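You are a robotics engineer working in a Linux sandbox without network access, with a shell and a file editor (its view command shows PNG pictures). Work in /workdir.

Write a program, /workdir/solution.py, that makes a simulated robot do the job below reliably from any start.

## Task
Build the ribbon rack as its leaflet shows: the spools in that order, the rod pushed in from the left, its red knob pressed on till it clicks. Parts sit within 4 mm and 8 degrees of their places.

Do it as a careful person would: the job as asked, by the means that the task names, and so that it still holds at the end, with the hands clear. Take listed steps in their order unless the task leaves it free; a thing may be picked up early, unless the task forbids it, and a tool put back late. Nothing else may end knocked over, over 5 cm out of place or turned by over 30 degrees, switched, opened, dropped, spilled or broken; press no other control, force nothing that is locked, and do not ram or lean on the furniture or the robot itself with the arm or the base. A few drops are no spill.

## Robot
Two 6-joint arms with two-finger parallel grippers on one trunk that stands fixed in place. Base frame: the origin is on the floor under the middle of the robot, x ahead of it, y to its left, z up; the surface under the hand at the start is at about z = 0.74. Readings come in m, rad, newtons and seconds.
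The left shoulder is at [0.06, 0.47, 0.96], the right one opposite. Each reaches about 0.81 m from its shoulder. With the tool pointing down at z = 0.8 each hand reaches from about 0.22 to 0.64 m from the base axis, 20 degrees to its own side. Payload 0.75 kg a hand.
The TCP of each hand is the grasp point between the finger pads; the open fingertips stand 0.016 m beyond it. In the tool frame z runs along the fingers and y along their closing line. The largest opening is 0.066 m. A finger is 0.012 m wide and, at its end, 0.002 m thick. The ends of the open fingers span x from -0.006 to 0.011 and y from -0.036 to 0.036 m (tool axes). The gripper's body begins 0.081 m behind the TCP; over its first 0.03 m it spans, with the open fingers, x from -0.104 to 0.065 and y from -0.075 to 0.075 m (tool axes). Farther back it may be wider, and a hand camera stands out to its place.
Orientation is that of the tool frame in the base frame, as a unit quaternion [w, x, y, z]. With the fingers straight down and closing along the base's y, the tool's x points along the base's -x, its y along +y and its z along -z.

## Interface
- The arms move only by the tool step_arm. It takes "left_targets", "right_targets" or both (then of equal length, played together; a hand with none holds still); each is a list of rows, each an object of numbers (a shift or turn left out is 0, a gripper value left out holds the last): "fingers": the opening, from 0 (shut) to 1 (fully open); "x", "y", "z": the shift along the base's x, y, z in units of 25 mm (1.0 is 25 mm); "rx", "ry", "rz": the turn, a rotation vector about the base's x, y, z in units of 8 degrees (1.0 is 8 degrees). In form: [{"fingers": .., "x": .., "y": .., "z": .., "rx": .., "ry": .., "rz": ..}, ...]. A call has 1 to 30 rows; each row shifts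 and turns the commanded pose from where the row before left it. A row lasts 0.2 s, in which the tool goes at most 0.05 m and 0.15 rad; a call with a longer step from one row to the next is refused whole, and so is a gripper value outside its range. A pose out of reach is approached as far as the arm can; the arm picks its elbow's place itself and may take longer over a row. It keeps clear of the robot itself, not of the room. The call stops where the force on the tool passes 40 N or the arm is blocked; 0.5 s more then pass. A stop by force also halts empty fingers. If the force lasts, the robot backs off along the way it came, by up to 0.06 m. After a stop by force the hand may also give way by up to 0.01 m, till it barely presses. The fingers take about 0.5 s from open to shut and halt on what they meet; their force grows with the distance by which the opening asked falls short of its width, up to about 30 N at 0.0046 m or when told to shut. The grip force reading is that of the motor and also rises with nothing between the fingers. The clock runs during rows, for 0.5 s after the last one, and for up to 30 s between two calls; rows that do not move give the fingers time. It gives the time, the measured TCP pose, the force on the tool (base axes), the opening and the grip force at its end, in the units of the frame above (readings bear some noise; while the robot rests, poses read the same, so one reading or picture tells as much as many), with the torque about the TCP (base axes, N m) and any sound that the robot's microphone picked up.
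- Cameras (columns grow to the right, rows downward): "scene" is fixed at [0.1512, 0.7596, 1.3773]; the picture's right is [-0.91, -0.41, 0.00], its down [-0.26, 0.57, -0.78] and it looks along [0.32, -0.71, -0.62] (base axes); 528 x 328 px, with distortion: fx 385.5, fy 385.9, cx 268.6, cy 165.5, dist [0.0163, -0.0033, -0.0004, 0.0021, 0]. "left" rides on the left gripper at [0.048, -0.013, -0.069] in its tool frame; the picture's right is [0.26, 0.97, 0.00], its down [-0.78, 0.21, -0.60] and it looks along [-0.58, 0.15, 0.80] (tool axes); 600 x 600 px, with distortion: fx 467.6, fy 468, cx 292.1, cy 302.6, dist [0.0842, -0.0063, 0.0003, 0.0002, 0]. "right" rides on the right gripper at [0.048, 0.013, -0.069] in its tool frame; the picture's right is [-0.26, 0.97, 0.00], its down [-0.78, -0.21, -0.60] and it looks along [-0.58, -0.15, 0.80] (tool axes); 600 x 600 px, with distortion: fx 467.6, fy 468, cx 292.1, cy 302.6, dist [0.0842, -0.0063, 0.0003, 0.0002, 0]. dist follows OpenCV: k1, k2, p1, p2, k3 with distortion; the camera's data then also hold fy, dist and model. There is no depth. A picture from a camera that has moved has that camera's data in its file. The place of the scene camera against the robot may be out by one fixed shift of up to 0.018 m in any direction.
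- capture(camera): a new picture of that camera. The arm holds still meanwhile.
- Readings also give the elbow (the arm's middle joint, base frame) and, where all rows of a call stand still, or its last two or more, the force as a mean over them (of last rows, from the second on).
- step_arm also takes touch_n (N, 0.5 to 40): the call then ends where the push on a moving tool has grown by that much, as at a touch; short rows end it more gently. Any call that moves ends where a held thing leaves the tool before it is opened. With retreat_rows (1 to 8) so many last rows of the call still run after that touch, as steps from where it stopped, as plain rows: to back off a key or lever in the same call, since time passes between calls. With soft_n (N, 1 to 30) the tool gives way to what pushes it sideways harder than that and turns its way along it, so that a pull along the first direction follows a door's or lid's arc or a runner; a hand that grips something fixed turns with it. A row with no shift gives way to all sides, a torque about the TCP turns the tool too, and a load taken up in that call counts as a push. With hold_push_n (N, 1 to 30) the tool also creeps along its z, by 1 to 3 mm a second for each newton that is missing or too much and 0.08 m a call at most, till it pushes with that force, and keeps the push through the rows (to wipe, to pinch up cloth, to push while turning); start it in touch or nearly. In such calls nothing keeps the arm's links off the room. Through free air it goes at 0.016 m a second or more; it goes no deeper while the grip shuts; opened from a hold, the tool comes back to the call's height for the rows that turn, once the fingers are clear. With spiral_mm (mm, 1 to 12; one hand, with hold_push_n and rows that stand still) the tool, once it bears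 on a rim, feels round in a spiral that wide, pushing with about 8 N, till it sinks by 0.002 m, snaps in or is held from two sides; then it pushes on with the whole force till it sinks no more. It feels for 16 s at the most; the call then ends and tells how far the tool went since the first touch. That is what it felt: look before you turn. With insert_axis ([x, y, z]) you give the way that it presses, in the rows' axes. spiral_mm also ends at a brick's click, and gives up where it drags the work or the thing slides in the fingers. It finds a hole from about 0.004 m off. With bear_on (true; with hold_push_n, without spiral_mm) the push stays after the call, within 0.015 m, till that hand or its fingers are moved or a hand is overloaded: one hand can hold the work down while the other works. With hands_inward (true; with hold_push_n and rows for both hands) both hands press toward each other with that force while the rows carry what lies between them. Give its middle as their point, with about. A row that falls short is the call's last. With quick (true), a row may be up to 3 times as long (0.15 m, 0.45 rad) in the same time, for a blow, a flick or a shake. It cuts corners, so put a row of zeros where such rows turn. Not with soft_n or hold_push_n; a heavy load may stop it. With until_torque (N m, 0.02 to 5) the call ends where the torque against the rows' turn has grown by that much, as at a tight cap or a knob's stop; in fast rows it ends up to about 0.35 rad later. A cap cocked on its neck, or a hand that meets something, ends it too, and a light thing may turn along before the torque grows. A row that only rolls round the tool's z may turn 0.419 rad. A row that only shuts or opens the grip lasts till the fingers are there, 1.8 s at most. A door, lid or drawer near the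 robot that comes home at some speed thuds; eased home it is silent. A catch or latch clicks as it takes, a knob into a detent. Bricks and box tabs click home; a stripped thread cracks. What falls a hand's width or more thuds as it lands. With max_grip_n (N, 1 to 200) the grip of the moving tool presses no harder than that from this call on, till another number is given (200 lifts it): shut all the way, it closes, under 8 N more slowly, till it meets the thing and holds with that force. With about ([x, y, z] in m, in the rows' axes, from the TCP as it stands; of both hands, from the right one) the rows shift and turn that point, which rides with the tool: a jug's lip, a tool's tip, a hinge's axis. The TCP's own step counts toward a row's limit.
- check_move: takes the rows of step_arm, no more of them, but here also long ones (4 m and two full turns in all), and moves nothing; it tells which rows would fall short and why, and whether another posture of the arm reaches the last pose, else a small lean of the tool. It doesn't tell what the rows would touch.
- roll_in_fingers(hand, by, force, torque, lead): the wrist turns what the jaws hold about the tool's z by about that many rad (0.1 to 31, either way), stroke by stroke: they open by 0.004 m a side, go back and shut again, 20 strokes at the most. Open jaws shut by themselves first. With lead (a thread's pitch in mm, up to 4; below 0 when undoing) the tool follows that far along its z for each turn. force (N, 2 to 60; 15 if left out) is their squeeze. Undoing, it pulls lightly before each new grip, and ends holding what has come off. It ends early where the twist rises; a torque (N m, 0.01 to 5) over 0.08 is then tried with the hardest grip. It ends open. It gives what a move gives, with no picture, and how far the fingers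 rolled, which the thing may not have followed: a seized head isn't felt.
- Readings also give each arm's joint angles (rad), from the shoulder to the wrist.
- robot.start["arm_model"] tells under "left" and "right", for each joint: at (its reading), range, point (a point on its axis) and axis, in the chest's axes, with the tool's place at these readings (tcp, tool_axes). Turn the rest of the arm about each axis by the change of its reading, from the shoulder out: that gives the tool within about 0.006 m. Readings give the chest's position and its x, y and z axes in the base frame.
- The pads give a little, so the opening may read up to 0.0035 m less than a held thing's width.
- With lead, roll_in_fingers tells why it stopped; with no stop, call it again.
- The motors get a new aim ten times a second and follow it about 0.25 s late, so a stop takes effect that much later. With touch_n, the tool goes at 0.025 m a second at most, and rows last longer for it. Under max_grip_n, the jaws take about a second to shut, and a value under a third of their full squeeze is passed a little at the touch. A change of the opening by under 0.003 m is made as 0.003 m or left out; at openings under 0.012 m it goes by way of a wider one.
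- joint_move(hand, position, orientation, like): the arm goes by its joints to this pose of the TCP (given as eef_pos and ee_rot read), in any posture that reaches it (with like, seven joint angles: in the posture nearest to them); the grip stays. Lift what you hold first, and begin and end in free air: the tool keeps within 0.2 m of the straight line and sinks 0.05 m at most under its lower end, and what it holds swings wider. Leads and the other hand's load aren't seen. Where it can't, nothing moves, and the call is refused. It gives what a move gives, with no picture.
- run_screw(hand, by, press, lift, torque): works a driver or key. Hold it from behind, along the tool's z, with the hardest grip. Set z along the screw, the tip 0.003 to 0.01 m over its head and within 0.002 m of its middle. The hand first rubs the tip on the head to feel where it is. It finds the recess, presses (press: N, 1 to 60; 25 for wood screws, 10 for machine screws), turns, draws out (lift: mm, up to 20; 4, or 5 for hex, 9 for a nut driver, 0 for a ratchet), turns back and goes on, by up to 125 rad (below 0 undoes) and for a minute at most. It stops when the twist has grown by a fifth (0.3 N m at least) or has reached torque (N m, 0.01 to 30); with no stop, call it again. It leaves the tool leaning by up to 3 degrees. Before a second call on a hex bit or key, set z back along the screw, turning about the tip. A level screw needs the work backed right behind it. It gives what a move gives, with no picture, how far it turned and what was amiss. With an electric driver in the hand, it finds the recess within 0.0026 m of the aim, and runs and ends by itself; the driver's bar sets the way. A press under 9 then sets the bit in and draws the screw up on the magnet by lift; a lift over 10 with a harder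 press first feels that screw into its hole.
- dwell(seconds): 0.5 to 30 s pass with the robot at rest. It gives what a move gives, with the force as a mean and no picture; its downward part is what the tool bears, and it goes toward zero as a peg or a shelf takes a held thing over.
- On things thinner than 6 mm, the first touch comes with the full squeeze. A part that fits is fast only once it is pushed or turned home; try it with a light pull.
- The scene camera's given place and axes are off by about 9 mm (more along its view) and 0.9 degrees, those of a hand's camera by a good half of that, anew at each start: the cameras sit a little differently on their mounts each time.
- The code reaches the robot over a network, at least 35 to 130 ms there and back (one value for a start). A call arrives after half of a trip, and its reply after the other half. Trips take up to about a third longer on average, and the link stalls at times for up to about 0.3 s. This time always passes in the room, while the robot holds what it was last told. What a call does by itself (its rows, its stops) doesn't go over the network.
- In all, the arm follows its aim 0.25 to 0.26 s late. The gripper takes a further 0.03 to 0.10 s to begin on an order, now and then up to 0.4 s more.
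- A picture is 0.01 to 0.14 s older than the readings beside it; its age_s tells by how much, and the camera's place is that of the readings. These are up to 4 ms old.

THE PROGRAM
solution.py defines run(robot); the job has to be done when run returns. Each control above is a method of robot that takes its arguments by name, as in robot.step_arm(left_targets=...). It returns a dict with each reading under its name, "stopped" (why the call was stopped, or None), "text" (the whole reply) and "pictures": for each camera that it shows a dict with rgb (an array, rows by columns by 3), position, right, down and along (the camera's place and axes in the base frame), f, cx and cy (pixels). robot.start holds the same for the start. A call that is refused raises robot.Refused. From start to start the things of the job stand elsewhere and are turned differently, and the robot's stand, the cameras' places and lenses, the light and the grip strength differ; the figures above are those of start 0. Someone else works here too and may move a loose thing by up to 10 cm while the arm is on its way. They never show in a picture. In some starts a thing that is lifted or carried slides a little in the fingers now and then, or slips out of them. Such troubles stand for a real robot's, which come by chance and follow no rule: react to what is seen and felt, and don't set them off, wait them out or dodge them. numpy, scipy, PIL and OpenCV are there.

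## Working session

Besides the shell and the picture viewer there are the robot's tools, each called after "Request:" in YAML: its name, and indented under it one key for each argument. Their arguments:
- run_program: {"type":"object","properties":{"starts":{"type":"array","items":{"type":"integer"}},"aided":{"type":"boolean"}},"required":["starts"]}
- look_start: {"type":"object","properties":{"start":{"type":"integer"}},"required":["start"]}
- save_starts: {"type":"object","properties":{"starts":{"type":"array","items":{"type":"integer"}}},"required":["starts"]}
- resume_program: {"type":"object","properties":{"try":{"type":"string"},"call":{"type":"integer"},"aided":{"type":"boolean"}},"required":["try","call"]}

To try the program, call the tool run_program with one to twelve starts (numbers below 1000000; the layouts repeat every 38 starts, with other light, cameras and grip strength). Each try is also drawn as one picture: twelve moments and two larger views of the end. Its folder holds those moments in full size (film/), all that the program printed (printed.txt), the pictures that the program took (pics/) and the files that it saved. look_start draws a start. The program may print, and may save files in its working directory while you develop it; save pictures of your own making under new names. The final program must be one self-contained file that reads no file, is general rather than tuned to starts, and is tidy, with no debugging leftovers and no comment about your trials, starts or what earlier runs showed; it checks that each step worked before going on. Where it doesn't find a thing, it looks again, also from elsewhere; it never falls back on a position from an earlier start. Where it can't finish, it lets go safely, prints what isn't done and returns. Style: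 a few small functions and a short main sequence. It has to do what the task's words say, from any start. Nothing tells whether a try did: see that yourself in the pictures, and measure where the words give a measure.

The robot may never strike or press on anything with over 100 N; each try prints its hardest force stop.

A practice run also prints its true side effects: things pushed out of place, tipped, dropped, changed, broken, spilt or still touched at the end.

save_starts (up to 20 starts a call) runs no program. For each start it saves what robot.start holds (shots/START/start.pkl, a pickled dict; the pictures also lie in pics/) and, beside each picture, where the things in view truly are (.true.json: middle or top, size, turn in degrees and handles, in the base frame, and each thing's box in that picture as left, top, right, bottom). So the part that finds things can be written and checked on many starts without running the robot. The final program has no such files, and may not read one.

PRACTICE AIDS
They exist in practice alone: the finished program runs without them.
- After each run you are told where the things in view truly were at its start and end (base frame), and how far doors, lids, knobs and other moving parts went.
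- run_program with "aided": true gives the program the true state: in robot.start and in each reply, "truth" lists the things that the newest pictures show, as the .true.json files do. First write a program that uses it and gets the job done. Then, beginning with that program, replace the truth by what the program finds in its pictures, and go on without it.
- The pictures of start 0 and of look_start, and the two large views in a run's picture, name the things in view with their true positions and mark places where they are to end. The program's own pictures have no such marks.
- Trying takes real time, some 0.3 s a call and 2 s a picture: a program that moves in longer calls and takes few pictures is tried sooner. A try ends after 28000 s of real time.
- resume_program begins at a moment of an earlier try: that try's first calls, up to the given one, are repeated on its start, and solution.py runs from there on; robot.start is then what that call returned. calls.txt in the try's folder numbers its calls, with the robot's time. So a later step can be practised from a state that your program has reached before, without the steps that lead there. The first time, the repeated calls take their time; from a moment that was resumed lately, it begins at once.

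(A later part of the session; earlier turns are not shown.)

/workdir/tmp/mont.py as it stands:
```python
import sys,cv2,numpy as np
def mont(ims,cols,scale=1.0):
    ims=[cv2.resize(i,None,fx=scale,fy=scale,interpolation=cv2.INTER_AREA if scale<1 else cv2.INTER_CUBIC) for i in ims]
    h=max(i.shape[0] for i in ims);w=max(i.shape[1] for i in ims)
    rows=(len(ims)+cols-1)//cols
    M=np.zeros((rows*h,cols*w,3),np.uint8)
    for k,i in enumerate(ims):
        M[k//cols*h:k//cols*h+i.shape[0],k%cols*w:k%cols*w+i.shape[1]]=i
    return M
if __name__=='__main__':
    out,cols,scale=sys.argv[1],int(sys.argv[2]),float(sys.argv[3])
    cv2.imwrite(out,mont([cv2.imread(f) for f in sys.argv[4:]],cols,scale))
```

```bash
cd /workdir; cat src/e_arm.py src/f_bench.py
```

```text
# ---------------------------------------------------------------- arms

UPPER_ARM, FOREARM, HAND, BEND = 0.3059, 0.3, 0.1997, 0.1958
SPAN = 0.595             # the farthest that the wrist is sent from the shoulder
WIDEST = 0.066
CLEAR = TABLE + 0.105    # all things on the table are lower than this


def upright(x, y, z, yaw=0, tilt=0):
    """A tool pose with the fingers down; a tilt swings their tips away from the camera."""
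    return pose(np.stack(np.broadcast_arrays(x, y, z), -1)) @ turn('z', yaw) @ turn('y', 180 - np.asarray(tilt))


def camera_pose(picture):
    axes = Rotation.from_matrix(np.c_[picture['right'], picture['down'], picture['along']])
    return pose(np.array(picture['position']), axes.as_matrix())


def eased(rows):
    """Shares of the way after each row, starting and ending gently."""
    count = int(np.ceil(rows + min(3, 3 * np.sqrt(rows))))
    middles = np.arange(max(1, count)) + 0.5
    speeds = np.minimum(1, np.minimum(middles, middles[::-1]) / 3)
    return np.cumsum(speeds) / speeds.sum()


class Arm(Frame):
    """The true pose of a hand. Its unknowns are the errors of the joint readings."""

    def __init__(self, robot, belief, side):
        super().__init__(belief)
        self.robot, self.side, self.sign = robot, side, 1 if side == 'left' else -1
        self.shoulder = np.array([0.06, 0.47 * self.sign, 0.96])
        self.errors, self.sense, self.load, self.parked = np.zeros(6), np.zeros(6), None, False
        self.angles = self.inverse(self.reading(robot.start))
        self.aim, self.opening = self.angles + self.lag(self.angles), robot.start[side + '_opening']
        self.mount = inv(self.forward(self.angles)[0]) @ camera_pose(robot.start['pictures'][side])
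        self.camera = Frame(belief, self, self.mount)
        self.loosen(np.diag(np.array([1.5, 1.5, 1.5, 3, 2.5, 2]) * DEG) ** 2)
        self.camera.loosen(doubt(self.mount, self.mount, 5, 0.5))

    def forward(self, angles):
        """The tool's pose at these joint angles, and its slopes in the tool's axes."""
        waist = spin('z', angles[0])
        forearm = waist @ spin('y', angles[1] + angles[2])
        rolled = forearm @ spin('z', angles[3])
        tool = rolled @ spin('y', angles[4]) @ spin('z', angles[5])
        elbow = self.shoulder + UPPER_ARM * (waist @ spin('y', angles[1] + BEND))[:, 2]
        wrist = elbow + FOREARM * forearm[:, 2]
        tip = wrist + HAND * tool[:, 2]
        axes = np.array([waist[:, 2], waist[:, 1], waist[:, 1], forearm[:, 2], rolled[:, 1], tool[:, 2]])
        levers = tip - [self.shoulder, self.shoulder, elbow, wrist, wrist, wrist]
        return pose(tip, tool), np.c_[np.cross(axes, levers) @ tool, axes @ tool].T

    def wrist(self, T):
        return T[..., :3, 3] - HAND * T[..., :3, 2] - self.shoulder

    def inverse(self, T, span=UPPER_ARM + FOREARM):
        x, y, z = np.moveaxis(self.wrist(T), -1, 0)
        square = np.minimum(x * x + y * y + z * z, span ** 2)
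        elbow = np.arccos(np.clip((square - UPPER_ARM ** 2 - FOREARM ** 2) / (2 * UPPER_ARM * FOREARM), -1, 1))
        waist = np.arctan2(y, x)
        upper = np.arctan2(np.hypot(x, y), z) - np.arctan2(FOREARM * np.sin(elbow), UPPER_ARM + FOREARM * np.cos(elbow))
        R = spin('y', -upper - elbow) @ spin('z', -waist) @ T[..., :3, :3]
        return np.stack([waist, upper - BEND, elbow + BEND, np.arctan2(R[..., 1, 2], R[..., 0, 2]),
                         np.arccos(np.clip(R[..., 2, 2], -1, 1)), np.arctan2(R[..., 2, 1], -R[..., 2, 0])], -1)

    def strain(self, T):
        """How awkward tool poses are for this arm; infinite where it cannot take them."""
        angles, span = np.abs(self.inverse(T) - self.errors), norm(self.wrist(T), axis=-1)
        able = ((span < 0.59) & (span > 0.16) & (angles[..., 3] < 2) & (angles[..., 5] < 2.9)
                & (angles[..., 4] > 0.3) & (angles[..., 4] < 2.1))
        return np.where(able, (np.maximum(0, span - 0.56) / 0.025) ** 2 + (angles[..., 5] / 2.9) ** 6
                        + (np.maximum(0, 0.6 - angles[..., 4]) / 0.25) ** 2, np.inf)

    @property
    def pose(self):
        return self.forward(self.angles + self.errors)[0]

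    def slopes(self):
        return self.forward(self.angles + self.errors)[1] @ super().slopes()

    def correct(self, step):
        self.errors += step

    def reading(self, reply):
        rotation = Rotation.from_quat(np.roll(reply[self.side + '_ee_rot'], -1)).as_matrix()
        return pose(np.array(reply[self.side + '_eef_pos']), rotation)

    def note(self, T):
        """Takes in a reading of the tool's pose. The joints' errors drift as the arm moves."""
        angles = self.inverse(T)
        self.loosen(np.eye(6) * 4e-6 * norm(angles - self.angles))
        self.angles = angles

    def look(self):
        picture = self.robot.capture(camera=self.side)['pictures'][self.side]
        self.note(camera_pose(picture) @ inv(self.mount))
        return View(picture)

    def lag(self, angles):
        """How far the joints stay behind their aim, by sag and by friction against their last movement."""
        lever = norm(self.wrist(self.forward(angles)[0])[:2])
        return (np.array([0, -46 * lever, -7, 0, 0, 0]) + self.sense * (3.4, 21 * lever, 7, 1.7, 2.1, 4.7)) / 1000

    def rows(self, path):
        """The rows that lead the joints through a list of angles, allowing for their lag."""
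        rows, turned = [], self.angles.copy()
        for angles in path:
            moves = abs(angles - turned) > 0.0009
            self.sense[moves], turned[moves] = np.sign(angles - turned)[moves], angles[moves]
            before, self.aim = self.forward(self.aim)[0], angles + self.lag(angles)
            after = self.forward(self.aim)[0]
            rotation = Rotation.from_matrix(after[:3, :3] @ before[:3, :3].T).as_rotvec()
            steps = np.r_[(after - before)[:3, 3] / 0.025, rotation / (8 * DEG)]
            rows.append(dict(zip(('x', 'y', 'z', 'rx', 'ry', 'rz'), steps.tolist())))
        return rows

    def send(self, rows, touching=False, opening=None):
        """Plays rows. In touch the joints trail their aim by more than the lag, so the aim is kept."""
        if opening is not None:
            rows[0]['fingers'] = min(1.0, float(opening / WIDEST))
        for first in range(0, len(rows), 30):
            reply = self.robot.step_arm(**{self.side + '_targets': rows[first:first + 30]})
            self.note(self.reading(reply))
            self.opening = reply[self.side + '_opening']
            if reply['stopped'] or not touching and first + 30 >= len(rows):
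                self.aim = self.angles + self.lag(self.angles)
            if reply['stopped']:
                raise Trouble(f'the {self.side} arm stopped: {reply["stopped"]}')
        return reply

    def line(self, T, speed):
        """Joint angles along a straight way to T, at a speed in mm a row."""
        start, step = self.pose, between(self.pose, T)
        shares = eased(max(norm(step[:3]) / (speed * MM), norm(step[3:]) / 0.08))
        return self.inverse(start @ twist(shares[:, None] * step), SPAN) - self.errors

    def curve(self, start, T):
        """Joint angles along the joints' direct way from some angles to T."""
        change = self.inverse(T, SPAN) - self.errors - start
        poses = [self.forward(start + share * change)[0] for share in np.linspace(0, 1, 11)]
        rows = 10 * max(max(norm(step[:3]) / 0.034, norm(step[3:]) / 0.115) for step in map(between, poses, poses[1:]))
        return start + eased(rows)[:, None] * change

    def glide(self, T, speed=15, touching=False, opening=None):
        return self.send(self.rows(self.line(T, speed)), touching, opening)

    def settle(self, T, speed=12):
        """Goes straight to T and corrects what the joints' friction leaves over."""
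        self.glide(T, speed)
        for _ in range(3):
            error = between(self.pose, T)
            if norm(error[:3]) < 0.8 * MM and norm(error[3:]) < 0.3 * DEG:
                break
            self.glide(T, speed)

    def raised(self, T):
        """T, lifted so that the hand and its load clear all things on the table."""
        points = carry(self.load.local, self.load.kind.shape.corners) if self.load else np.zeros((0, 3))
        lowest = carry(T, np.r_[points, [(0, 0, 0.02)]])[:, 2].min()
        return shift(z=max(0, CLEAR - lowest) / MM) @ T

    def travel(self, T, opening=None):
        """Goes up, across and down to T."""
        path, above = list(self.line(self.raised(self.pose), 25)), self.raised(T)
        path += list(self.curve(path[-1], above))
        path += list(self.curve(path[-1], T))
        self.parked = False
        self.send(self.rows(path), opening=opening)

    def park(self):
        if not self.parked:
            self.travel(upright(0.31, 0.46 * self.sign, 0.99))
            self.parked = True

    def grip(self, opening):
        self.send([{}], True, opening)


# ---------------------------------------------------------------- the parts on the table

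# Where to look for a missing part: distance ahead, distance to either side of the base, and heading.
SWEEP = [(0.28, 0.05, 90), (0.42, 0.22, 0), (0.27, 0.25, 90), (0.57, 0.12, 0), (0.42, 0.04, 0), (0.42, 0.36, 0),
         (0.56, 0.28, 45)]


class Part(Frame):
    def __init__(self, belief, name, kind, colour, place=None):
        super().__init__(belief)
        self.name, self.kind, self.colour, self.place = name, kind, colour, place
        self.holder, self.handled = None, False

    def loosen(self, spread):
        """A round part's roll about its own axis is left as it is."""
        keep = np.array([1, 1, 1, 1, self.kind.keeps != (0, 1, 0) and self.kind.keeps != (0, 2, 0), 1])
        super().loosen(spread * keep * keep[:, None])

    def middle(self):
        corners = self.kind.shape.corners
        return carry(self.pose, (corners.min(0) + corners.max(0))[None] / 2)[0]

    def nested(self):
        return self.kind.nest is not None and not self.handled

    def rests(self):
        return [shift(z=4) @ self.kind.rests[0]] if self.nested() else self.kind.rests[:None if self.handled else 1]

    def suppose(self, T, mm, degrees):
        """Takes it that the part rests at T, give or take a slide and a turn."""
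        height, tilt = (1.5, 2.5) if self.nested() else (0.4, 0.3)
        self.reset(None, T, doubt(T, pose(T[:3, 3]), (mm, mm, height), (tilt, tilt, degrees)))
        if self.nested():
            self.holder = T

    def forget(self):
        self.parent = self.local = None
        if self.nested():
            self.holder = None


def levelled(T, rest):
    """The pose nearest to T that rests on the table in a given way."""
    R = T[:3, :3] @ rest[:3, :3].T
    return pose(T[:3, 3] * (1, 1, 0), spin('z', np.arctan2(R[1, 0] - R[0, 1], R[0, 0] + R[1, 1]))) @ rest


def heading_of(direction):
    return np.arctan2(direction[1], direction[0]) / DEG


def overlap(part, T, other, U):
    return other.kind.shape.holds(carry(inv(U) @ T, part.kind.shape.points), 8 * MM).mean() > 0.3


class Bench:
    """Both arms, the base and the parts, and the looking that keeps their poses up to date."""

    def __init__(self, robot):
        self.robot, self.belief = robot, Belief(5 + len(STEPS))
        self.left, self.right = self.arms = [Arm(robot, self.belief, side) for side in ('left', 'right')]
        self.base = Part(self.belief, 'base', BASE, 'blue')
        self.parts = [Part(self.belief, *step) for step in STEPS]
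        self.bare = np.zeros(GRID.shape[:2], bool)

    def known(self, but=None):
        return [part for part in [self.base] + self.parts if part.local is not None and part is not but]

    def obstacles(self, but=None):
        holders = [(part.kind.nest, part.holder) for part in self.parts if part.holder is not None]
        return [(part.kind.shape, part.pose) for part in self.known(but)] + holders

    def fit(self, arm, view, shape, colour, guess, slopes, spread=0, screens=()):
        """Fits a shape that is expected at a pose in the camera's frame; also gives the filter's update."""
        prior = slopes @ self.belief.spread @ slopes.T + spread + doubt(guess, guess, 0.2, 0.15)
        fit = Fit(view, shape, colour, guess, prior, [(other, inv(arm.camera.pose) @ T) for other, T in screens])
        step = between(guess, fit.pose)
        if step @ inv(prior) @ step > 60:
            fit.match = 0
        return fit, lambda: self.belief.update(slopes, prior, step, fit.spread)

    def fit_fingers(self, arm, view):
        fit, update = self.fit(arm, view, finger_shape(arm.opening, -34), 'black', *arm.seen_by(arm.camera))
        if fit.match > 0.3:
            update()

    def fit_part(self, arm, view, part):
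        screens = self.obstacles(part) + [(finger_shape(arm.opening), arm.pose)]
        return self.fit(arm, view, part.kind.shape, part.colour, *part.seen_by(arm.camera), screens=screens)

    def observe(self, arm, view, part, least=0.55):
        """Refines a part's pose from a view. Gives the fit, with a match of 0 if the view doesn't bear it out."""
        fit, update = self.fit_part(arm, view, part)
        if fit.match < least or fit.share < 0.12:
            fit.match = 0
            return fit
        update()
        if part.nested():
            part.holder = part.pose
        return fit

    def discover(self, arm, view, parts):
        """Looks for parts anywhere in a view. Where several guesses fit one patch, the best has it."""
        guesses, claimed = [], [(part, part.pose) for part in self.known() if part not in parts]
        for part in parts:
            for rest in part.rests():
                for T in candidates(view, arm.camera.pose, part.kind, part.colour, rest):
                    part.suppose(T, 40, 30)
                    fit = self.fit_part(arm, view, part)[0]
                    if fit.match > 0.6 and fit.apart > 0.6 and fit.share > 0.3:
                        guesses.append((fit, part, levelled(arm.camera.pose @ fit.pose, rest)))
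            part.forget()
        for fit, part, T in sorted(guesses, key=lambda guess: -guess[0].match - guess[0].detail):
            if part.local is None and not any(other.colour == part.colour and overlap(part, T, other, U)
                                              for other, U in claimed):
                claimed.append((part, T))
                part.suppose(T, 40, 10)
                if fit.share < 0.5 or not self.observe(arm, view, part, 0.6).match:
                    part.forget()

    def scan(self, arm, view):
        """Refines what is known, looks for what is not, and notes where the table is bare."""
        for part in self.known():
            fit = self.observe(arm, view, part)
            if not fit.match and fit.share > 0.6 and part.parent is None and part is not self.base:
                part.forget()
        for group in ([self.base], self.parts):
            self.discover(arm, view, [part for part in group if part.local is None])
        self.note_bare(arm, view)

    def note_bare(self, arm, view):
        self.bare |= view.from_above(view.shows('table'), arm.camera.pose, TABLE) > 0.9

    def use(self, arm):
        """Makes room for an arm to work."""
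        for other in self.arms:
            if other is not arm:
                other.park()

    def peer(self, arm, point, distance, heading=0, tilt=-15, either_way=False):
        """A view of a point, from as near to a given heading and tool tilt as the arm allows."""
        yaws, tilts = np.meshgrid(np.arange(-135, 136, 15), np.arange(-20, 31, 5))
        poses = upright(0, 0, 0, yaws, tilts)
        poses[..., :3, 3] = point - carry(poses @ arm.camera.local, np.array([(0, -0.08, 1)]) * distance)[..., 0, :]
        poses[..., 2, 3] = np.maximum(poses[..., 2, 3], CLEAR + 0.02)
        astray = (yaws - heading + 90) % 180 - 90 if either_way else yaws - heading
        cost = arm.strain(poses) + (astray / 25) ** 2 + ((tilts - tilt) / 20) ** 2
        cost[poses[..., 0, 3] < 0.21] = np.inf
        if cost.min() == np.inf:
            raise Trouble(f'the {arm.side} hand cannot look at {point.round(2)}')
        self.use(arm)
        arm.travel(poses.reshape(-1, 4, 4)[cost.argmin()], WIDEST)
        return arm.look()

    def nearer(self, point):
        """The arm to look at a point with; near the middle, the one that is out already."""
        return max(self.arms, key=lambda arm: point[1] * arm.sign - 0.12 * arm.parked)

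    def search(self, wanted, points, distance=0.38):
        """Looks at one point after another till the wanted parts are found."""
        for x, y, heading in points:
            if all(part.local is not None for part in wanted):
                return
            point = np.array([x, y, TABLE])
            arm = self.nearer(point)
            with suppress(Trouble):
                self.scan(arm, self.peer(arm, point, distance, heading, either_way=True))

    def surroundings(self):
        y = 0.05 if self.base.local is None else self.base.pose[1, 3]
        return [(x, y + side * aside, heading) for x, aside, heading in SWEEP for side in (-1, 1)]

    def locate(self, part):
        """Finds a part afresh, in a view that is centred on it."""
        long = part.kind in (BAR, ROD)
        distance = 0.19 + np.ptp(part.kind.shape.corners, axis=0).max() / 2
        for attempt in range(4):
            self.search([part], self.surroundings())
            if part.local is None:
                break
            point, arm = part.middle(), self.nearer(part.middle())
            heading = heading_of(part.pose[:, 1]) if long else -20 * arm.sign
            view = self.peer(arm, point, distance, heading + (0, 0, 40, -40)[attempt], either_way=True)
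            part.forget()
            self.scan(arm, view)
            if part.local is None:
                self.search([part], [(*point[:2], 0), (*point[:2], 90)])
            elif norm(part.middle() - point) < 0.025 and (part.kind is not KNOB or self.orient_knob(arm, part)):
                return
        raise Trouble(f'the {part.name} was not found')

    def orient_knob(self, arm, knob):
        """Looks at an end of the knob to tell which one has the hole."""
        view = self.peer(arm, knob.middle(), 0.2, heading_of(knob.pose[:, 1]), tilt=10, either_way=True)
        knob.forget()
        self.discover(arm, view, [knob])
        if knob.local is None:
            return False
        T = inv(arm.camera.pose) @ knob.pose
        facing = unit(inv(T)[:3, 3])[1]
        middle, rim = (sample(view.log[..., 0], view.pixels(carry(T, np.array(ring) * MM))).mean()
                       for ring in (lathe([(10 * np.sign(facing), radius)], 12) for radius in (1.5, 7.8)))
        if (middle < rim - 0.2) != (facing > 0):
            knob.suppose(knob.pose @ turn('z', 180), 3, 5)
        return abs(facing) > 0.35

    def survey(self):
        """Calibrates both arms on their own fingers and on the base, and looks round."""
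        for arm in self.arms:
            view = View(self.robot.start['pictures'][arm.side])
            self.fit_fingers(arm, view)
            self.scan(arm, view)
        self.search([self.base], [(0.45, y, 0) for y in (0.05, -0.1, 0.2, -0.25)])
        self.locate(self.base)
        for arm in sorted(self.arms, key=lambda arm: arm.parked):
            middle = self.base.middle()
            for offset, distance, heading in [((0, 0), 0.26, -70), ((-0.03, 0.22), 0.36, 0), ((-0.16, 0.08), 0.38, -75)]:
                with suppress(Trouble):
                    point = middle + (offset[0], offset[1] * arm.sign, 0)
                    self.scan(arm, self.peer(arm, point, distance, heading * arm.sign))
```

```bash
cd /workdir; cat src/g_plan.py src/h_act.py tmp/main_a.py tmp/dev.py
```

```text
# ---------------------------------------------------------------- choosing arm, grip and where to set down

PLAY = 8 * MM            # how much wider than a part the fingers open round it
FINGERS = np.r_[finger_shape(0).corners, finger_shape(0).points[::9]]
BODY = MM * np.array(box(np.linspace(-104, 65, 5), np.linspace(-75, 75, 5), [-81]) + box((-104, 65), (-75, 75), [-111])
                     + box((30, 72), (-35, 0, 35), [-55]))


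def cells(points):
    index = np.clip(np.rint((points[..., :2] - GRID[0, 0]) / CELL).astype(int), 0, np.array(GRID.shape[:2]) - 1)
    return index[..., 0], index[..., 1]


def widened(image, mm):
    return cv2.dilate(np.float32(image), cv2.getStructuringElement(cv2.MORPH_ELLIPSE, (2 * round(mm * MM / CELL) + 1,) * 2))


class Relief:
    """The heights of all that a hand must keep off while it handles a part."""

    def __init__(self, bench, part):
        self.known = self.heights(bench.obstacles(part))
        explained = widened(np.maximum(self.known, self.heights([(part.kind.shape, part.pose)])) > TABLE + MM, 35)
        strange = widened(-widened(bench.bare + explained > 0, 3), 6) == 0
        self.known[GRID[..., 0] < 0.181] = 0.85    # the robot's own platform
        self.wary = np.maximum(widened(self.known, 5), strange * (TABLE + 0.085))
        self.free = widened((self.known > TABLE + MM) | (widened(bench.bare, 3) == 0), 15) == 0

    @staticmethod
    def heights(things):
        heights = np.full(GRID.shape[:2], TABLE, np.float32)
        for corners in sorted((carry(T, solid) for shape, T in things for solid in shape.solids), key=lambda c: c[:, 2].max()):
            paint(heights, [(corners[:, :2] - GRID[0, 0])[:, ::-1] / CELL], corners[:, 2].max())
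        return heights

    def effort(self, arm, kind, places, allowed=True):
        """The cost of each of a kind's grips on a part at each of some places; infinite if it cannot be taken."""
        cost = np.full((len(places), len(kind.grips)), np.inf)
        usable = np.flatnonzero(allowed & ((places[0] @ kind.grips)[:, 2, 2] < -np.cos(52 * DEG)))
        T = places[:, None] @ kind.grips[usable]
        tilt, lean = np.arcsin(-T[..., 2, 0]) / DEG, np.arcsin(T[..., 2, 1]) / DEG
        value = arm.strain(T) + ((tilt - kind.tilt) / 25) ** 2 + (lean / 15) ** 2
        able = np.nonzero(np.isfinite(value))
        apart = (kind.widths[usable][able[1], None, None] + PLAY) / 2 * np.sign(FINGERS) * (0, 1, 0)
        points = np.concatenate([carry(T[able], FINGERS + apart), carry(T[able], BODY)], 1)
        touches, nears = ((points[..., 2] < heights[cells(points)]).any(1) for heights in (self.known, self.wary))
        value[able] += np.where(touches, np.inf, 2.0 * nears)
        cost[:, usable] = value
        return cost

    def spots(self, kind):
        """Poses between the arms in which a part can be set down."""
        x, y, yaw = np.mgrid[250:480:30, -160:260:30, 0:360:15].reshape(3, -1)
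        poses = pose(np.c_[x, y, 0 * x] * MM) @ turn('z', yaw) @ kind.rests[0]
        return poses[self.free[cells(carry(poses, kind.shape.points[::8]))].all(1)]


class Leg:
    """One arm's carrying of a part: to a spot on the table, or into the rack if there is no spot."""

    def __init__(self, cost, bench, part, arm, take, leave, spot=None):
        self.cost, self.base, self.part, self.arm, self.take, self.spot = cost, bench.base, part, arm, take, spot
        self.twin = part.kind.grips[leave] @ inv(part.kind.grips[take])

    def target(self):
        """The part's pose at the end, in whichever of its like-looking turns suits the grip."""
        return (self.base.pose @ self.part.place if self.spot is None else self.spot) @ self.twin


def plan(bench, part):
    """The next leg of the easiest way to get a part into the rack."""
    kind, relief, goal = part.kind, Relief(bench, part), bench.base.pose @ part.place
    take, fit, legs = {}, {}, []
    for arm in bench.arms:
        take[arm] = relief.effort(arm, kind, part.pose[None])[0]
        fit[arm] = relief.effort(arm, kind, goal[None], kind.final & (kind is not KNOB or arm is bench.right))[0]
        fit[arm] += arm.strain(goal @ pose(kind.entry) @ kind.grips) / 2
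        costs = take[arm][:, None] + kind.unlike + fit[arm]
        legs.append(Leg(costs.min(), bench, part, arm, *np.unravel_index(costs.argmin(), costs.shape)))
    spots = relief.spots(kind) if min(leg.cost for leg in legs) > 4 else []
    if len(spots):
        onward = np.inf
        for arm in bench.arms:
            finish = (kind.unlike + fit[arm]).min(1)
            onward = np.minimum(onward, (relief.effort(arm, kind, spots, np.isfinite(finish)) + finish).min(1))
        for arm in bench.arms:
            fetch = take[arm][:, None] + kind.unlike
            costs = fetch.min(0) + relief.effort(arm, kind, spots, np.isfinite(fetch.min(0))) + onward[:, None] + 3
            spot, leave = np.unravel_index(costs.argmin(), costs.shape)
            legs.append(Leg(costs.min(), bench, part, arm, fetch[:, leave].argmin(), leave, spots[spot]))
    leg = min(legs, key=lambda leg: leg.cost)
    if leg.cost == np.inf:
        raise Trouble(f'no hand can get at the {part.name}')
    return leg


# ---------------------------------------------------------------- handling

def sight(bench, arm, part, mm=3, degrees=3):
    """Takes a picture to check and refine where a resting part is."""
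    view = arm.look()
    part.loosen(doubt(part.pose, pose(part.pose[:3, 3]), (mm, mm, 0), (0, 0, degrees)))
    if part.parent is None:
        bench.note_bare(arm, view)
    bench.observe(arm, view, bench.base)
    if not bench.observe(arm, view, part).match:
        raise Trouble(f'the {part.name} is not where it was expected')


def grasp(bench, arm, part, index):
    """Closes a hand on a part, guided by two pictures on the way."""
    grip, width = part.kind.grips[index], part.kind.widths[index]
    bench.use(arm)
    arm.travel(part.pose @ grip @ shift(z=-75), WIDEST)
    sight(bench, arm, part, 5, 5)
    arm.glide(part.pose @ grip @ shift(z=-28), opening=width + PLAY)
    sight(bench, arm, part, 1, 1)
    arm.settle(part.pose @ grip @ shift(z=-22))
    arm.settle(part.pose @ grip, speed=6)
    part.attach(arm)
    arm.load = part
    arm.grip(0)
    print('   gripped', arm.opening)
    if not -0.004 < arm.opening - width < 0.002:
        raise Trouble(f'the {part.name} was not gripped')
    part.loosen(doubt(part.local, PAD, (0.5, 2, 0.7), (2, 1, 2)))
    part.tie(arm, inv(grip), doubt(part.local, PAD, (20, 0.3, 20), (1.5, 20, 1)))
    part.handled = True


def sight_load(bench, arm, part):
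    """Takes a picture to check how a part sits in the hand, and where the rack is."""
    view = arm.look()
    part.loosen(doubt(part.local, PAD, (1.5, 0.1, 1.5), (0.3, 3, 0.3)))
    for other in bench.known(part):
        if other is bench.base or other.parent is bench.base:
            bench.observe(arm, view, other)
    return bench.observe(arm, view, part).match


def holding(arm, T):
    """The tool's pose that brings its load to T."""
    return T @ inv(arm.load.local)


def release(bench, arm, parent, local, mm=1.5, degrees=2):
    """Lets go of the load, which should then lie at a pose in a parent frame, and backs off."""
    part, arm.load = arm.load, None
    arm.glide(arm.pose)
    arm.grip(arm.opening + PLAY)
    if parent is None:
        part.suppose(local, mm, degrees)
    else:
        part.reset(parent, local, doubt(local, local, mm, degrees))
    arm.glide(arm.pose @ shift(z=-20), speed=6)
    arm.glide(arm.pose @ shift(z=-55), opening=WIDEST)


def put(bench, arm, part, leg):
    """Lowers the load into its place in the rack, or onto the table."""
    rise = 6 if leg.spot is not None else part.kind.entry[2] / MM
    arm.travel(holding(arm, shift(z=rise + 45) @ leg.target()))
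    sight_load(bench, arm, part)
    arm.settle(holding(arm, shift(z=rise) @ leg.target()))
    sight_load(bench, arm, part)
    arm.settle(holding(arm, shift(z=rise) @ leg.target()))
    arm.glide(holding(arm, shift(z=-2) @ leg.target()), speed=4, touching=True)
    print('   down', (between(leg.target(), part.pose) * ([1e3] * 3 + [57.3] * 3)).round(1))
    if leg.spot is None:
        release(bench, arm, bench.base, part.place)
    else:
        release(bench, arm, None, leg.spot, 3, 3)
    sight(bench, arm, part, 1, 1)


def carry_out(bench, leg):
    arm, part = leg.arm, leg.part
    grasp(bench, arm, part, leg.take)
    arm.glide(shift(z=30) @ arm.pose, speed=8)
    put(bench, arm, part, leg)


def run(robot):
    bench = Bench(robot)
    bench.survey()
    print('missing', [p.name for p in bench.parts if p.local is None])
    for part in bench.parts[:7]:
        bench.locate(part)
        for _ in range(3):
            leg = plan(bench, part)
            print('   leg', part.name, leg.arm.side, round(leg.cost, 1), leg.spot is not None)
            carry_out(bench, leg)
            if leg.spot is None:
                print(part.name, (between(part.place, part.local) * ([1e3] * 3 + [57.3] * 3)).round(1))
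                break


# ================================================================ development harness
import pickle, time, os
np.set_printoptions(precision=2, suppress=True, linewidth=220)
_LOG = []
_say = print
_TXT = []


def print(*a):
    _TXT.append(' '.join(map(str, a)))
    if os.environ.get('ECHO') or not _TXT[-1].startswith('   '):
        _say(*a)

_STATE = dict(n=0, clock=0, truth=[], t0=time.time())


class _Robot:
    def __init__(s, r):
        s.r, s.start, s.Refused = r, r.start, r.Refused
        _LOG.append(('start', {}, s.strip(r.start)))

    def strip(s, reply):
        out = {k: v for k, v in reply.items() if k != 'pictures'}
        out['pictures'] = {c: {**p, 'rgb': cv2.imencode('.png', p['rgb'])[1]} for c, p in reply.get('pictures', {}).items() if c != 'scene'}
        return out

    def __getattr__(s, name):
        def call(**kw):
            reply = getattr(s.r, name)(**kw)
            _LOG.append((name, kw, s.strip(reply)))
            _STATE['clock'] = reply.get('clock', _STATE['clock'])
            if reply.get('truth') is not None and name == 'capture':
                _STATE['truth'] = reply['truth']
            if reply.get('stopped') or 'out of reach' in reply['text'] or 'heard' in reply['text'] or 'sound' in reply['text']:
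                print('!!', len(_LOG) - 1, name, reply.get('stopped'), [l for l in reply['text'].split('\n') if not l.startswith(('left', 'right', 'chest', 'clock'))])
            return reply
        return call


_CENTRE = {id(BASE): ((0, 0, 22), 'ribbon rack base'), id(PLATE): ((-18.5, 0, -12), 'end plate'), id(BAR): ((0, 0, 0), 'measuring bar'),
           id(SPOOL): ((0, 0, 0), 'ribbon spool'), id(ROD): ((0, -96, 0), 'ribbon rod'), id(KNOB): ((0, 0, 0), 'rod knob')}


def _err(part):
    if part.local is None:
        return ''
    c, name = _CENTRE[id(part.kind)]
    p = carry(part.pose, np.array([c]) * MM)[0]
    ts = [t for t in _STATE['truth'] if t['name'] == name]
    y = part.pose[:3, 1]
    out = 'at %s yaw %.1f' % ((p * 1e3).round(1), np.degrees(np.arctan2(y[1], y[0])))
    if ts:
        t = min(ts, key=lambda t: norm(t['centre'] - p))
        out += ' ERR %s (yaw %s tilt %s)' % (((p - t['centre']) * 1e3).round(1), t['yaw'], t['tilt'])
    return out


def _draw(view):
    if not hasattr(view, 'im'):
        view.im = np.clip(view.rgb[..., ::-1] * (215 / np.percentile(view.rgb, 97)), 0, 255).astype(np.uint8).copy()
    return view.im


_view_init = View.__init__
_VIEWS = []


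def _view(self, picture):
    _view_init(self, picture)
    self.n = len(_LOG) - 1
    self.tag = ''
    _flush()
    _VIEWS.append(self)


def _flush():
    while _VIEWS:
        v = _VIEWS.pop()
        im = _draw(v)[::-1, ::-1].copy()
        cv2.putText(im, f'{v.n} {v.tag}', (4, 18), 0, 0.55, (255, 255, 255), 1)
        cv2.imwrite(f'ov_{_STATE["n"]:03d}.jpg', im, [cv2.IMWRITE_JPEG_QUALITY, 88])
        _STATE['n'] += 1


View.__init__ = _view
_fit_init = Fit.__init__
_LAST = {}


def _fit(self, view, shape, colour, guess, spread, screens=()):
    t = time.time()
    _fit_init(self, view, shape, colour, guess, spread, screens)
    _LAST.update(fit=self, match=self.match, guess=guess, dt=time.time() - t)
    if self.share and (_STATE.get('draw') or colour == 'black'):
        e = Edges(view, shape, self.pose, screens)
        col = (0, 255, 0) if self.match > 0.65 else (0, 255, 255) if self.match > 0.4 else (0, 0, 255)
        for u in e.pixels:
            cv2.circle(_draw(view), tuple(np.round(u * 8).astype(int)), 5, col, -1, cv2.LINE_AA, 3)
    if colour == 'black':
        print('   fingers match %.2f' % self.match, between(guess, self.pose) * ([1e3] * 3 + [57.3] * 3))


Fit.__init__ = _fit
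_observe = Bench.observe


def _obs(self, arm, view, part, *a, **k):
    _STATE['draw'] = 1
    ok = _observe(self, arm, view, part, *a, **k)
    _STATE['draw'] = 0
    f = _LAST['fit']
    if f.share:
        view.tag += f'{part.name.split()[0]}:{_LAST["match"]:.2f} '
        print('   ov%d #%d %s %-16s %s m %.2f d %.2f sh %.2f step %s %s' % (_STATE['n'], view.n, arm.side[0], part.name, 'ok' if ok.match else 'NO', _LAST['match'], f.detail, f.share,
              (between(_LAST['guess'], f.pose) * ([1e3] * 3 + [57.3] * 3)).round(1), _err(part)))
    return ok


Bench.observe = _obs


def _trace(name, show=lambda *a, **k: ''):
    f = globals()[name]

    def g(*a, **k):
        print('   == %s #%d t=%.0f %s' % (name, len(_LOG) - 1, _STATE['clock'], show(*a, **k)))
        return f(*a, **k)
    globals()[name] = g


def _tilt(T):
    return 'tcp %s yaw %.0f tilt %.0f lean %.0f' % ((T[:3, 3] * 1e3).round(0), heading_of(-T[:3, 0]), -np.arcsin(T[2, 0]) / DEG, np.arcsin(T[2, 1]) / DEG)


_trace('grasp', lambda b, arm, part, i, *a: f'{arm.side} {part.name} w {part.kind.widths[i]} ' + _tilt(part.pose @ part.kind.grips[i]))
_trace('put', lambda b, arm, part, leg: f'{arm.side} {part.name} ' + _tilt(leg.target() @ part.kind.grips[leg.take]))
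_settle = Arm.settle


def _set(self, T, *a, **k):
    n = len(_LOG)
    _settle(self, T, *a, **k)
    print('   settle %d calls, left over' % (len(_LOG) - n), (between(self.pose, T) * ([1e3] * 3 + [57.3] * 3)).round(1))


Arm.settle = _set
_run = run


def run(robot):
    try:
        _run(_Robot(robot))
    finally:
        _flush()
        open('log.txt', 'w').write('\n'.join(_TXT) + '\n')
        pickle.dump(_LOG, open('log.pkl', 'wb'))
        print('calls', len(_LOG), 'clock', _STATE['clock'], 'real', round(time.time() - _STATE['t0']), 'cpu', round(time.process_time()))
```

View /workdir/start0/pics/000_scene.png

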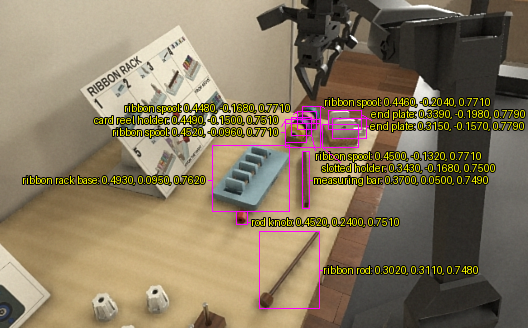

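```bash
cd /workdir; cat tmp/tab.py; python3 tmp/tab.py | head -60; ls runs/012_start4 | head -30; cat runs/012_start4/printed.txt; cat tmp/replay.py; cat tmp/ov.py; cat tmp/ed.py
```

```text
import json,pickle,numpy as np
names=set()
for s in range(38):
    T={}
    for c in ('scene','left','right'):
        for t in json.load(open(f'shots/{s}/pics/000_{c}.true.json'))['things']:
            T[(t['name'],tuple(t['centre']))]=t
            names.add(t['name'])
    d=pickle.load(open(f'shots/{s}/start.pkl','rb'))
    def g(n):
        return ' '.join('(%.3f,%.3f,%d)'%(t['centre'][0],t['centre'][1],t['yaw']) for k,t in T.items() if k[0]==n)
    print(s,'base',g('ribbon rack base'),'bar',g('measuring bar'),'rod',g('ribbon rod'),'knob',g('rod knob'),'slot',g('slotted holder'),'reel',g('card reel holder'),'leaf',g('ribbon rack leaflet'), 'z',[t['foot_top_z'][0] for k,t in T.items() if k[0]=='ribbon rack base'])
print(names)
0 base (0.493,0.095,-90) bar (0.370,0.050,111) rod (0.302,0.311,82) knob (0.452,0.240,175) slot (0.343,-0.168,-60) reel (0.449,-0.150,-93) leaf  z [0.74]
1 base (0.493,-0.055,-90) bar (0.341,-0.069,61) rod (0.303,0.163,103) knob (0.496,0.127,135) slot (0.368,-0.314,-78) reel (0.485,-0.298,-90) leaf (0.695,-0.159,-91) z [0.74]
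2 base (0.443,0.095,-90) bar (0.285,0.011,122) rod (0.285,0.347,96) knob (0.300,0.196,-169) slot (0.312,-0.148,-77) reel (0.488,-0.117,-91) leaf (0.671,0.235,-104) z [0.74]
3 base (0.493,-0.005,-90) bar (0.289,-0.074,-91) rod (0.333,0.172,86) knob (0.397,0.179,-178) slot (0.426,-0.187,-118) reel (0.548,-0.230,-92) leaf (0.732,0.030,-82) z [0.74]
4 base (0.443,-0.005,-90) bar (0.313,-0.019,-114) rod (0.281,0.213,76) knob (0.401,0.202,170) slot (0.378,-0.237,-92) reel (0.490,-0.239,-80) leaf  z [0.74]
5 base (0.443,0.045,-90) bar (0.286,0.012,49) rod (0.264,0.262,101) knob (0.298,0.126,169) slot (0.274,-0.190,-91) reel (0.456,-0.171,-65) leaf (0.655,0.101,-90) z [0.74]
6 base (0.443,-0.055,-90) bar (0.301,-0.117,-71) rod (0.273,0.161,99) knob (0.340,0.070,123) slot (0.310,-0.327,-98) reel (0.444,-0.271,-76) leaf (0.669,-0.092,-88) z [0.74]
7 base (0.493,-0.055,-90) bar (0.616,-0.161,-99) rod (0.417,0.208,127) knob (0.324,0.002,171) slot (0.349,-0.228,-86) reel (0.495,-0.276,-115) leaf (0.770,-0.085,-86) z [0.74]
8 base (0.393,-0.055,-90) bar (0.267,-0.145,-68) rod (0.222,0.138,102) knob (0.412,0.145,125) slot (0.317,-0.319,-83) reel (0.455,-0.254,-82) leaf (0.679,-0.031,-86) z [0.74]
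9 base (0.493,0.145,-90) bar (0.297,0.188,-86) rod (0.348,0.326,90) knob (0.383,0.156,152) slot (0.411,-0.104,-126) reel (0.546,-0.104,-103) leaf (0.750,0.236,-102) z [0.74]
10 base (0.493,-0.005,-90) bar (0.399,-0.029,-84) rod (0.307,0.153,107) knob (0.427,0.137,138) slot (0.347,-0.263,-112) reel (0.510,-0.236,-120) leaf (0.757,0.044,-101) z [0.74]
11 base (0.443,0.095,-90) bar (0.306,0.062,-77) rod (0.288,0.286,90) knob (0.422,0.257,122) slot (0.399,-0.157,-107) reel (0.533,-0.124,-89) leaf  z [0.74]
12 base (0.493,0.095,-90) bar (0.299,0.072,-86) rod (0.312,0.310,102) knob (0.509,0.271,171) slot (0.329,-0.126,-87) reel (0.490,-0.142,-100) leaf  z [0.74]
13 base (0.443,-0.055,-90) bar (0.369,-0.381,178) rod (0.265,0.035,112) knob (0.361,0.085,128) slot (0.269,-0.293,-99) reel (0.524,-0.276,-106) leaf  z [0.74]
14 base (0.443,-0.005,-90) bar (0.298,-0.070,-95) rod (0.243,0.217,84) knob (0.343,0.045,177) slot (0.401,-0.269,-81) reel (0.517,-0.241,-102) leaf (0.687,0.074,-99) z [0.74]
15 base (0.443,0.145,-90) bar (0.290,0.070,-114) rod (0.276,0.348,89) knob (0.441,0.301,173) slot (0.349,-0.116,-71) reel (0.491,-0.060,-97) leaf (0.667,0.048,-93) z [0.74]
16 base (0.393,-0.005,-90) bar (0.246,-0.015,-56) rod (0.259,0.200,92) knob (0.356,0.192,170) slot (0.307,-0.263,-55) reel (0.529,-0.206,-107) leaf (0.624,0.135,-72) z [0.74]
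17 base (0.493,-0.005,-90) bar (0.366,-0.059,-110) rod (0.306,0.164,98) knob (0.459,0.166,119) slot (0.351,-0.228,-75) reel (0.577,-0.253,-83) leaf  z [0.74]
18 base (0.443,-0.005,-90) bar (0.266,-0.086,-117) rod (0.282,0.198,80) knob (0.406,0.155,133) slot (0.350,-0.266,-95) reel (0.458,-0.250,-97) leaf (0.699,0.058,-95) z [0.74]
19 base (0.393,-0.005,-90) bar (0.244,-0.025,126) rod (0.221,0.218,96) knob (0.293,0.150,125) slot (0.300,-0.244,-64) reel (0.448,-0.235,-109) leaf (0.661,-0.044,-77) z [0.74]
20 base (0.493,-0.055,-90) bar (0.351,-0.075,-104) rod (0.309,0.179,104) knob (0.484,0.119,-172) slot (0.391,-0.277,-101) reel (0.573,-0.304,-69) leaf  z [0.74]
21 base (0.443,0.045,-90) bar (0.270,0.006,59) rod (0.300,0.222,94) knob (0.372,0.188,146) slot (0.320,-0.220,-104) reel (0.454,-0.193,-106) leaf (0.695,-0.054,-83) z [0.74]
22 base (0.443,-0.055,-90) bar (0.314,-0.091,-82) rod (0.254,0.162,86) knob (0.447,0.135,162) slot (0.308,-0.335,-91) reel (0.606,-0.245,-109) leaf (0.707,0.087,-101) z [0.74]
23 base (0.443,-0.005,-90) bar (0.297,-0.111,-58) rod (0.277,0.178,70) knob (0.356,0.009,152) slot (0.376,-0.278,-76) reel (0.469,-0.232,-89) leaf (0.659,0.085,-88) z [0.74]
24 base (0.493,-0.005,-90) bar (0.322,-0.056,-60) rod (0.332,0.210,79) knob (0.459,0.193,-176) slot (0.424,-0.276,-102) reel (0.530,-0.222,-82) leaf (0.735,-0.048,-88) z [0.74]
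25 base (0.443,0.145,-90) bar (0.245,0.226,-97) rod (0.292,0.340,89) knob (0.292,0.169,173) slot (0.312,-0.016,-114) reel (0.430,-0.081,-79) leaf (0.673,0.068,-86) z [0.74]
26 base (0.493,0.095,-90) bar (0.321,0.003,-86) rod (0.321,0.273,98) knob (0.400,0.182,174) slot (0.437,-0.125,-114) reel  leaf  z [0.74]
27 base (0.443,0.145,-90) bar (0.292,0.099,-133) rod (0.238,0.351,87) knob (0.294,0.277,136) slot (0.317,-0.112,-87) reel (0.450,-0.080,-107) leaf (0.691,0.187,-103) z [0.74]
28 base (0.393,0.095,-90) bar (0.218,0.047,-102) rod (0.233,0.324,104) knob (0.298,0.252,154) slot (0.321,-0.118,-83) reel (0.530,-0.137,-60) leaf (0.647,0.185,-99) z [0.74]
29 base (0.443,0.045,-90) bar (0.285,-0.028,-127) rod (0.274,0.271,99) knob (0.359,0.233,140) slot (0.315,-0.200,-76) reel (0.526,-0.196,-73) leaf  z [0.74]
30 base (0.443,0.045,-90) bar (0.315,-0.005,79) rod (0.279,0.252,112) knob (0.242,0.089,149) slot (0.367,-0.206,-73) reel (0.495,-0.176,-114) leaf  z [0.74]
31 base (0.543,0.045,-90) bar (0.366,0.010,99) rod (0.371,0.251,103) knob (0.449,0.227,-175) slot (0.408,-0.186,-93) reel (0.540,-0.200,-58) leaf  z [0.74]
32 base (0.393,0.045,-90) bar (0.239,0.027,-99) rod (0.265,0.262,91) knob (0.424,0.223,138) slot (0.346,-0.143,-116) reel (0.479,-0.191,-92) leaf (0.654,-0.046,-84) z [0.74]
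33 base (0.393,0.045,-90) bar (0.258,0.019,84) rod (0.250,0.284,81) knob (0.439,0.213,118) slot (0.282,-0.198,-97) reel (0.424,-0.176,-103) leaf (0.640,0.071,-77) z [0.74]
34 base (0.443,0.095,-90) bar (0.299,0.090,59) rod (0.270,0.304,88) knob (0.447,0.244,160) slot (0.282,-0.066,-83) reel (0.579,-0.008,-86) leaf  z [0.74]
35 base (0.443,0.045,-90) bar (0.340,0.056,-89) rod (0.281,0.239,86) knob (0.378,0.237,164) slot (0.294,-0.218,-89) reel (0.417,-0.168,-85) leaf  z [0.74]
36 base (0.443,0.045,-90) bar (0.301,-0.021,127) rod (0.259,0.253,93) knob (0.332,0.153,123) slot (0.338,-0.198,-92) reel (0.435,-0.161,-95) leaf (0.750,-0.039,-98) z [0.74]
37 base (0.543,0.045,-90) bar (0.351,0.190,96) rod (0.398,0.248,93) knob (0.418,0.094,158) slot (0.400,-0.156,-101) reel (0.571,-0.201,-108) leaf  z [0.74]
{'end plate', 'measuring bar', 'slotted holder', 'ribbon rod', 'ribbon rack leaflet', 'ribbon rack base', 'rod knob', 'spool pin', 'card reel holder', 'ribbon spool', 'pin holder', 'cone holder'}
calls.txt
film
film.png
log.pkl
log.txt
ov_000.jpg
ov_001.jpg
ov_002.jpg
ov_003.jpg
ov_004.jpg
ov_005.jpg
ov_006.jpg
ov_007.jpg
ov_008.jpg
ov_009.jpg
ov_010.jpg
ov_011.jpg
ov_012.jpg
ov_013.jpg
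ov_014.jpg
ov_015.jpg
ov_016.jpg
ov_017.jpg
ov_018.jpg
ov_019.jpg
ov_020.jpg
ov_021.jpg
ov_022.jpg
ov_023.jpg
ov_024.jpg
missing []
left end plate [-0.  -0.3 -0.3 -0.1  0.4 -0.2]
right end plate [ 0.1  0.2 -0.   0.3  0.2  0. ]
measuring bar [ 1.  -0.4 -0.6 -0.4 -1.9 -0.1]
pink spool [-0.   0.3 -0.1  0.3  0.   0.1]
yellow spool [ 0.1 -0.8 -0.2 -0.3  0.  -0.2]
teal spool [ 0.2  0.7 -0.3 -0.   0.  -0.1]
purple spool [-0.  -0.2 -0.   0.2  0.  -0. ]
calls 311 clock 523.1 real 837 cpu 69
"""replay.py RUN [solution]: runs the program on the recorded replies, in /workdir/tmp/rp"""
import sys,pickle,cv2,os,glob,importlib.util,numpy as np
class Refused(Exception): pass
class End(BaseException): pass
def dec(r):
    r=dict(r); r['pictures']={c:{**p,'rgb':cv2.imdecode(p['rgb'],1)} for c,p in r.get('pictures',{}).items()}; return r
class R:
    Refused=Refused
    def __init__(s,L): s.L=L; s.i=0; s.start=dec(L[0][2])
    def __getattr__(s,name):
        def call(**kw):
            if name=='capture':
                j=s.i+1
                while j<len(s.L) and s.L[j][0]!='capture': j+=1
                if j>=len(s.L): raise End()
                if s.L[j][1]!=kw: print('CAMERA MISMATCH at',j); raise End()
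                s.i=j; return dec(s.L[j][2])
            if s.i+1>=len(s.L): raise End()
            if s.L[s.i+1][0]=='capture':
                j=s.i
                while s.L[j][0]=='capture': j-=1
                return dec(s.L[j][2])
            s.i+=1; return dec(s.L[s.i][2])
        return call
def load(path='/workdir/solution.py'):
    spec=importlib.util.spec_from_file_location('sol',path); m=importlib.util.module_from_spec(spec); spec.loader.exec_module(m); return m
if __name__=='__main__':
    L=pickle.load(open(sys.argv[1]+'/log.pkl','rb'))
    m=load(*map(os.path.abspath,sys.argv[2:3]))
    os.makedirs('/workdir/tmp/rp',exist_ok=True); os.chdir('/workdir/tmp/rp')
    for f in glob.glob('ov_*'): os.remove(f)
    try: m.run(R(L))
    except End: print('end of log')
import sys,cv2,glob
sys.path.insert(0,'/workdir/tmp')
from mont import mont
idx=eval(sys.argv[2]); cols=int(sys.argv[3]) if len(sys.argv)>3 else 4; sc=float(sys.argv[4]) if len(sys.argv)>4 else 0.65
ims=[cv2.imread(f'{sys.argv[1]}/ov_{i:03d}.jpg') for i in idx]
cv2.imwrite('/workdir/tmp/a.png',mont([i for i in ims if i is not None],cols,sc))
def sub(f,a,b):
    f='/workdir/'+f if not f.startswith('/') else f
    s=open(f).read(); assert s.count(a)==1,(f,a,s.count(a)); open(f,'w').write(s.replace(a,b))
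def cut(f,a,b,new):
    f='/workdir/'+f
    s=open(f).read(); i=s.index(a); j=s.index(b,i+1) if b else len(s); open(f,'w').write(s[:i]+new+s[j:])
```

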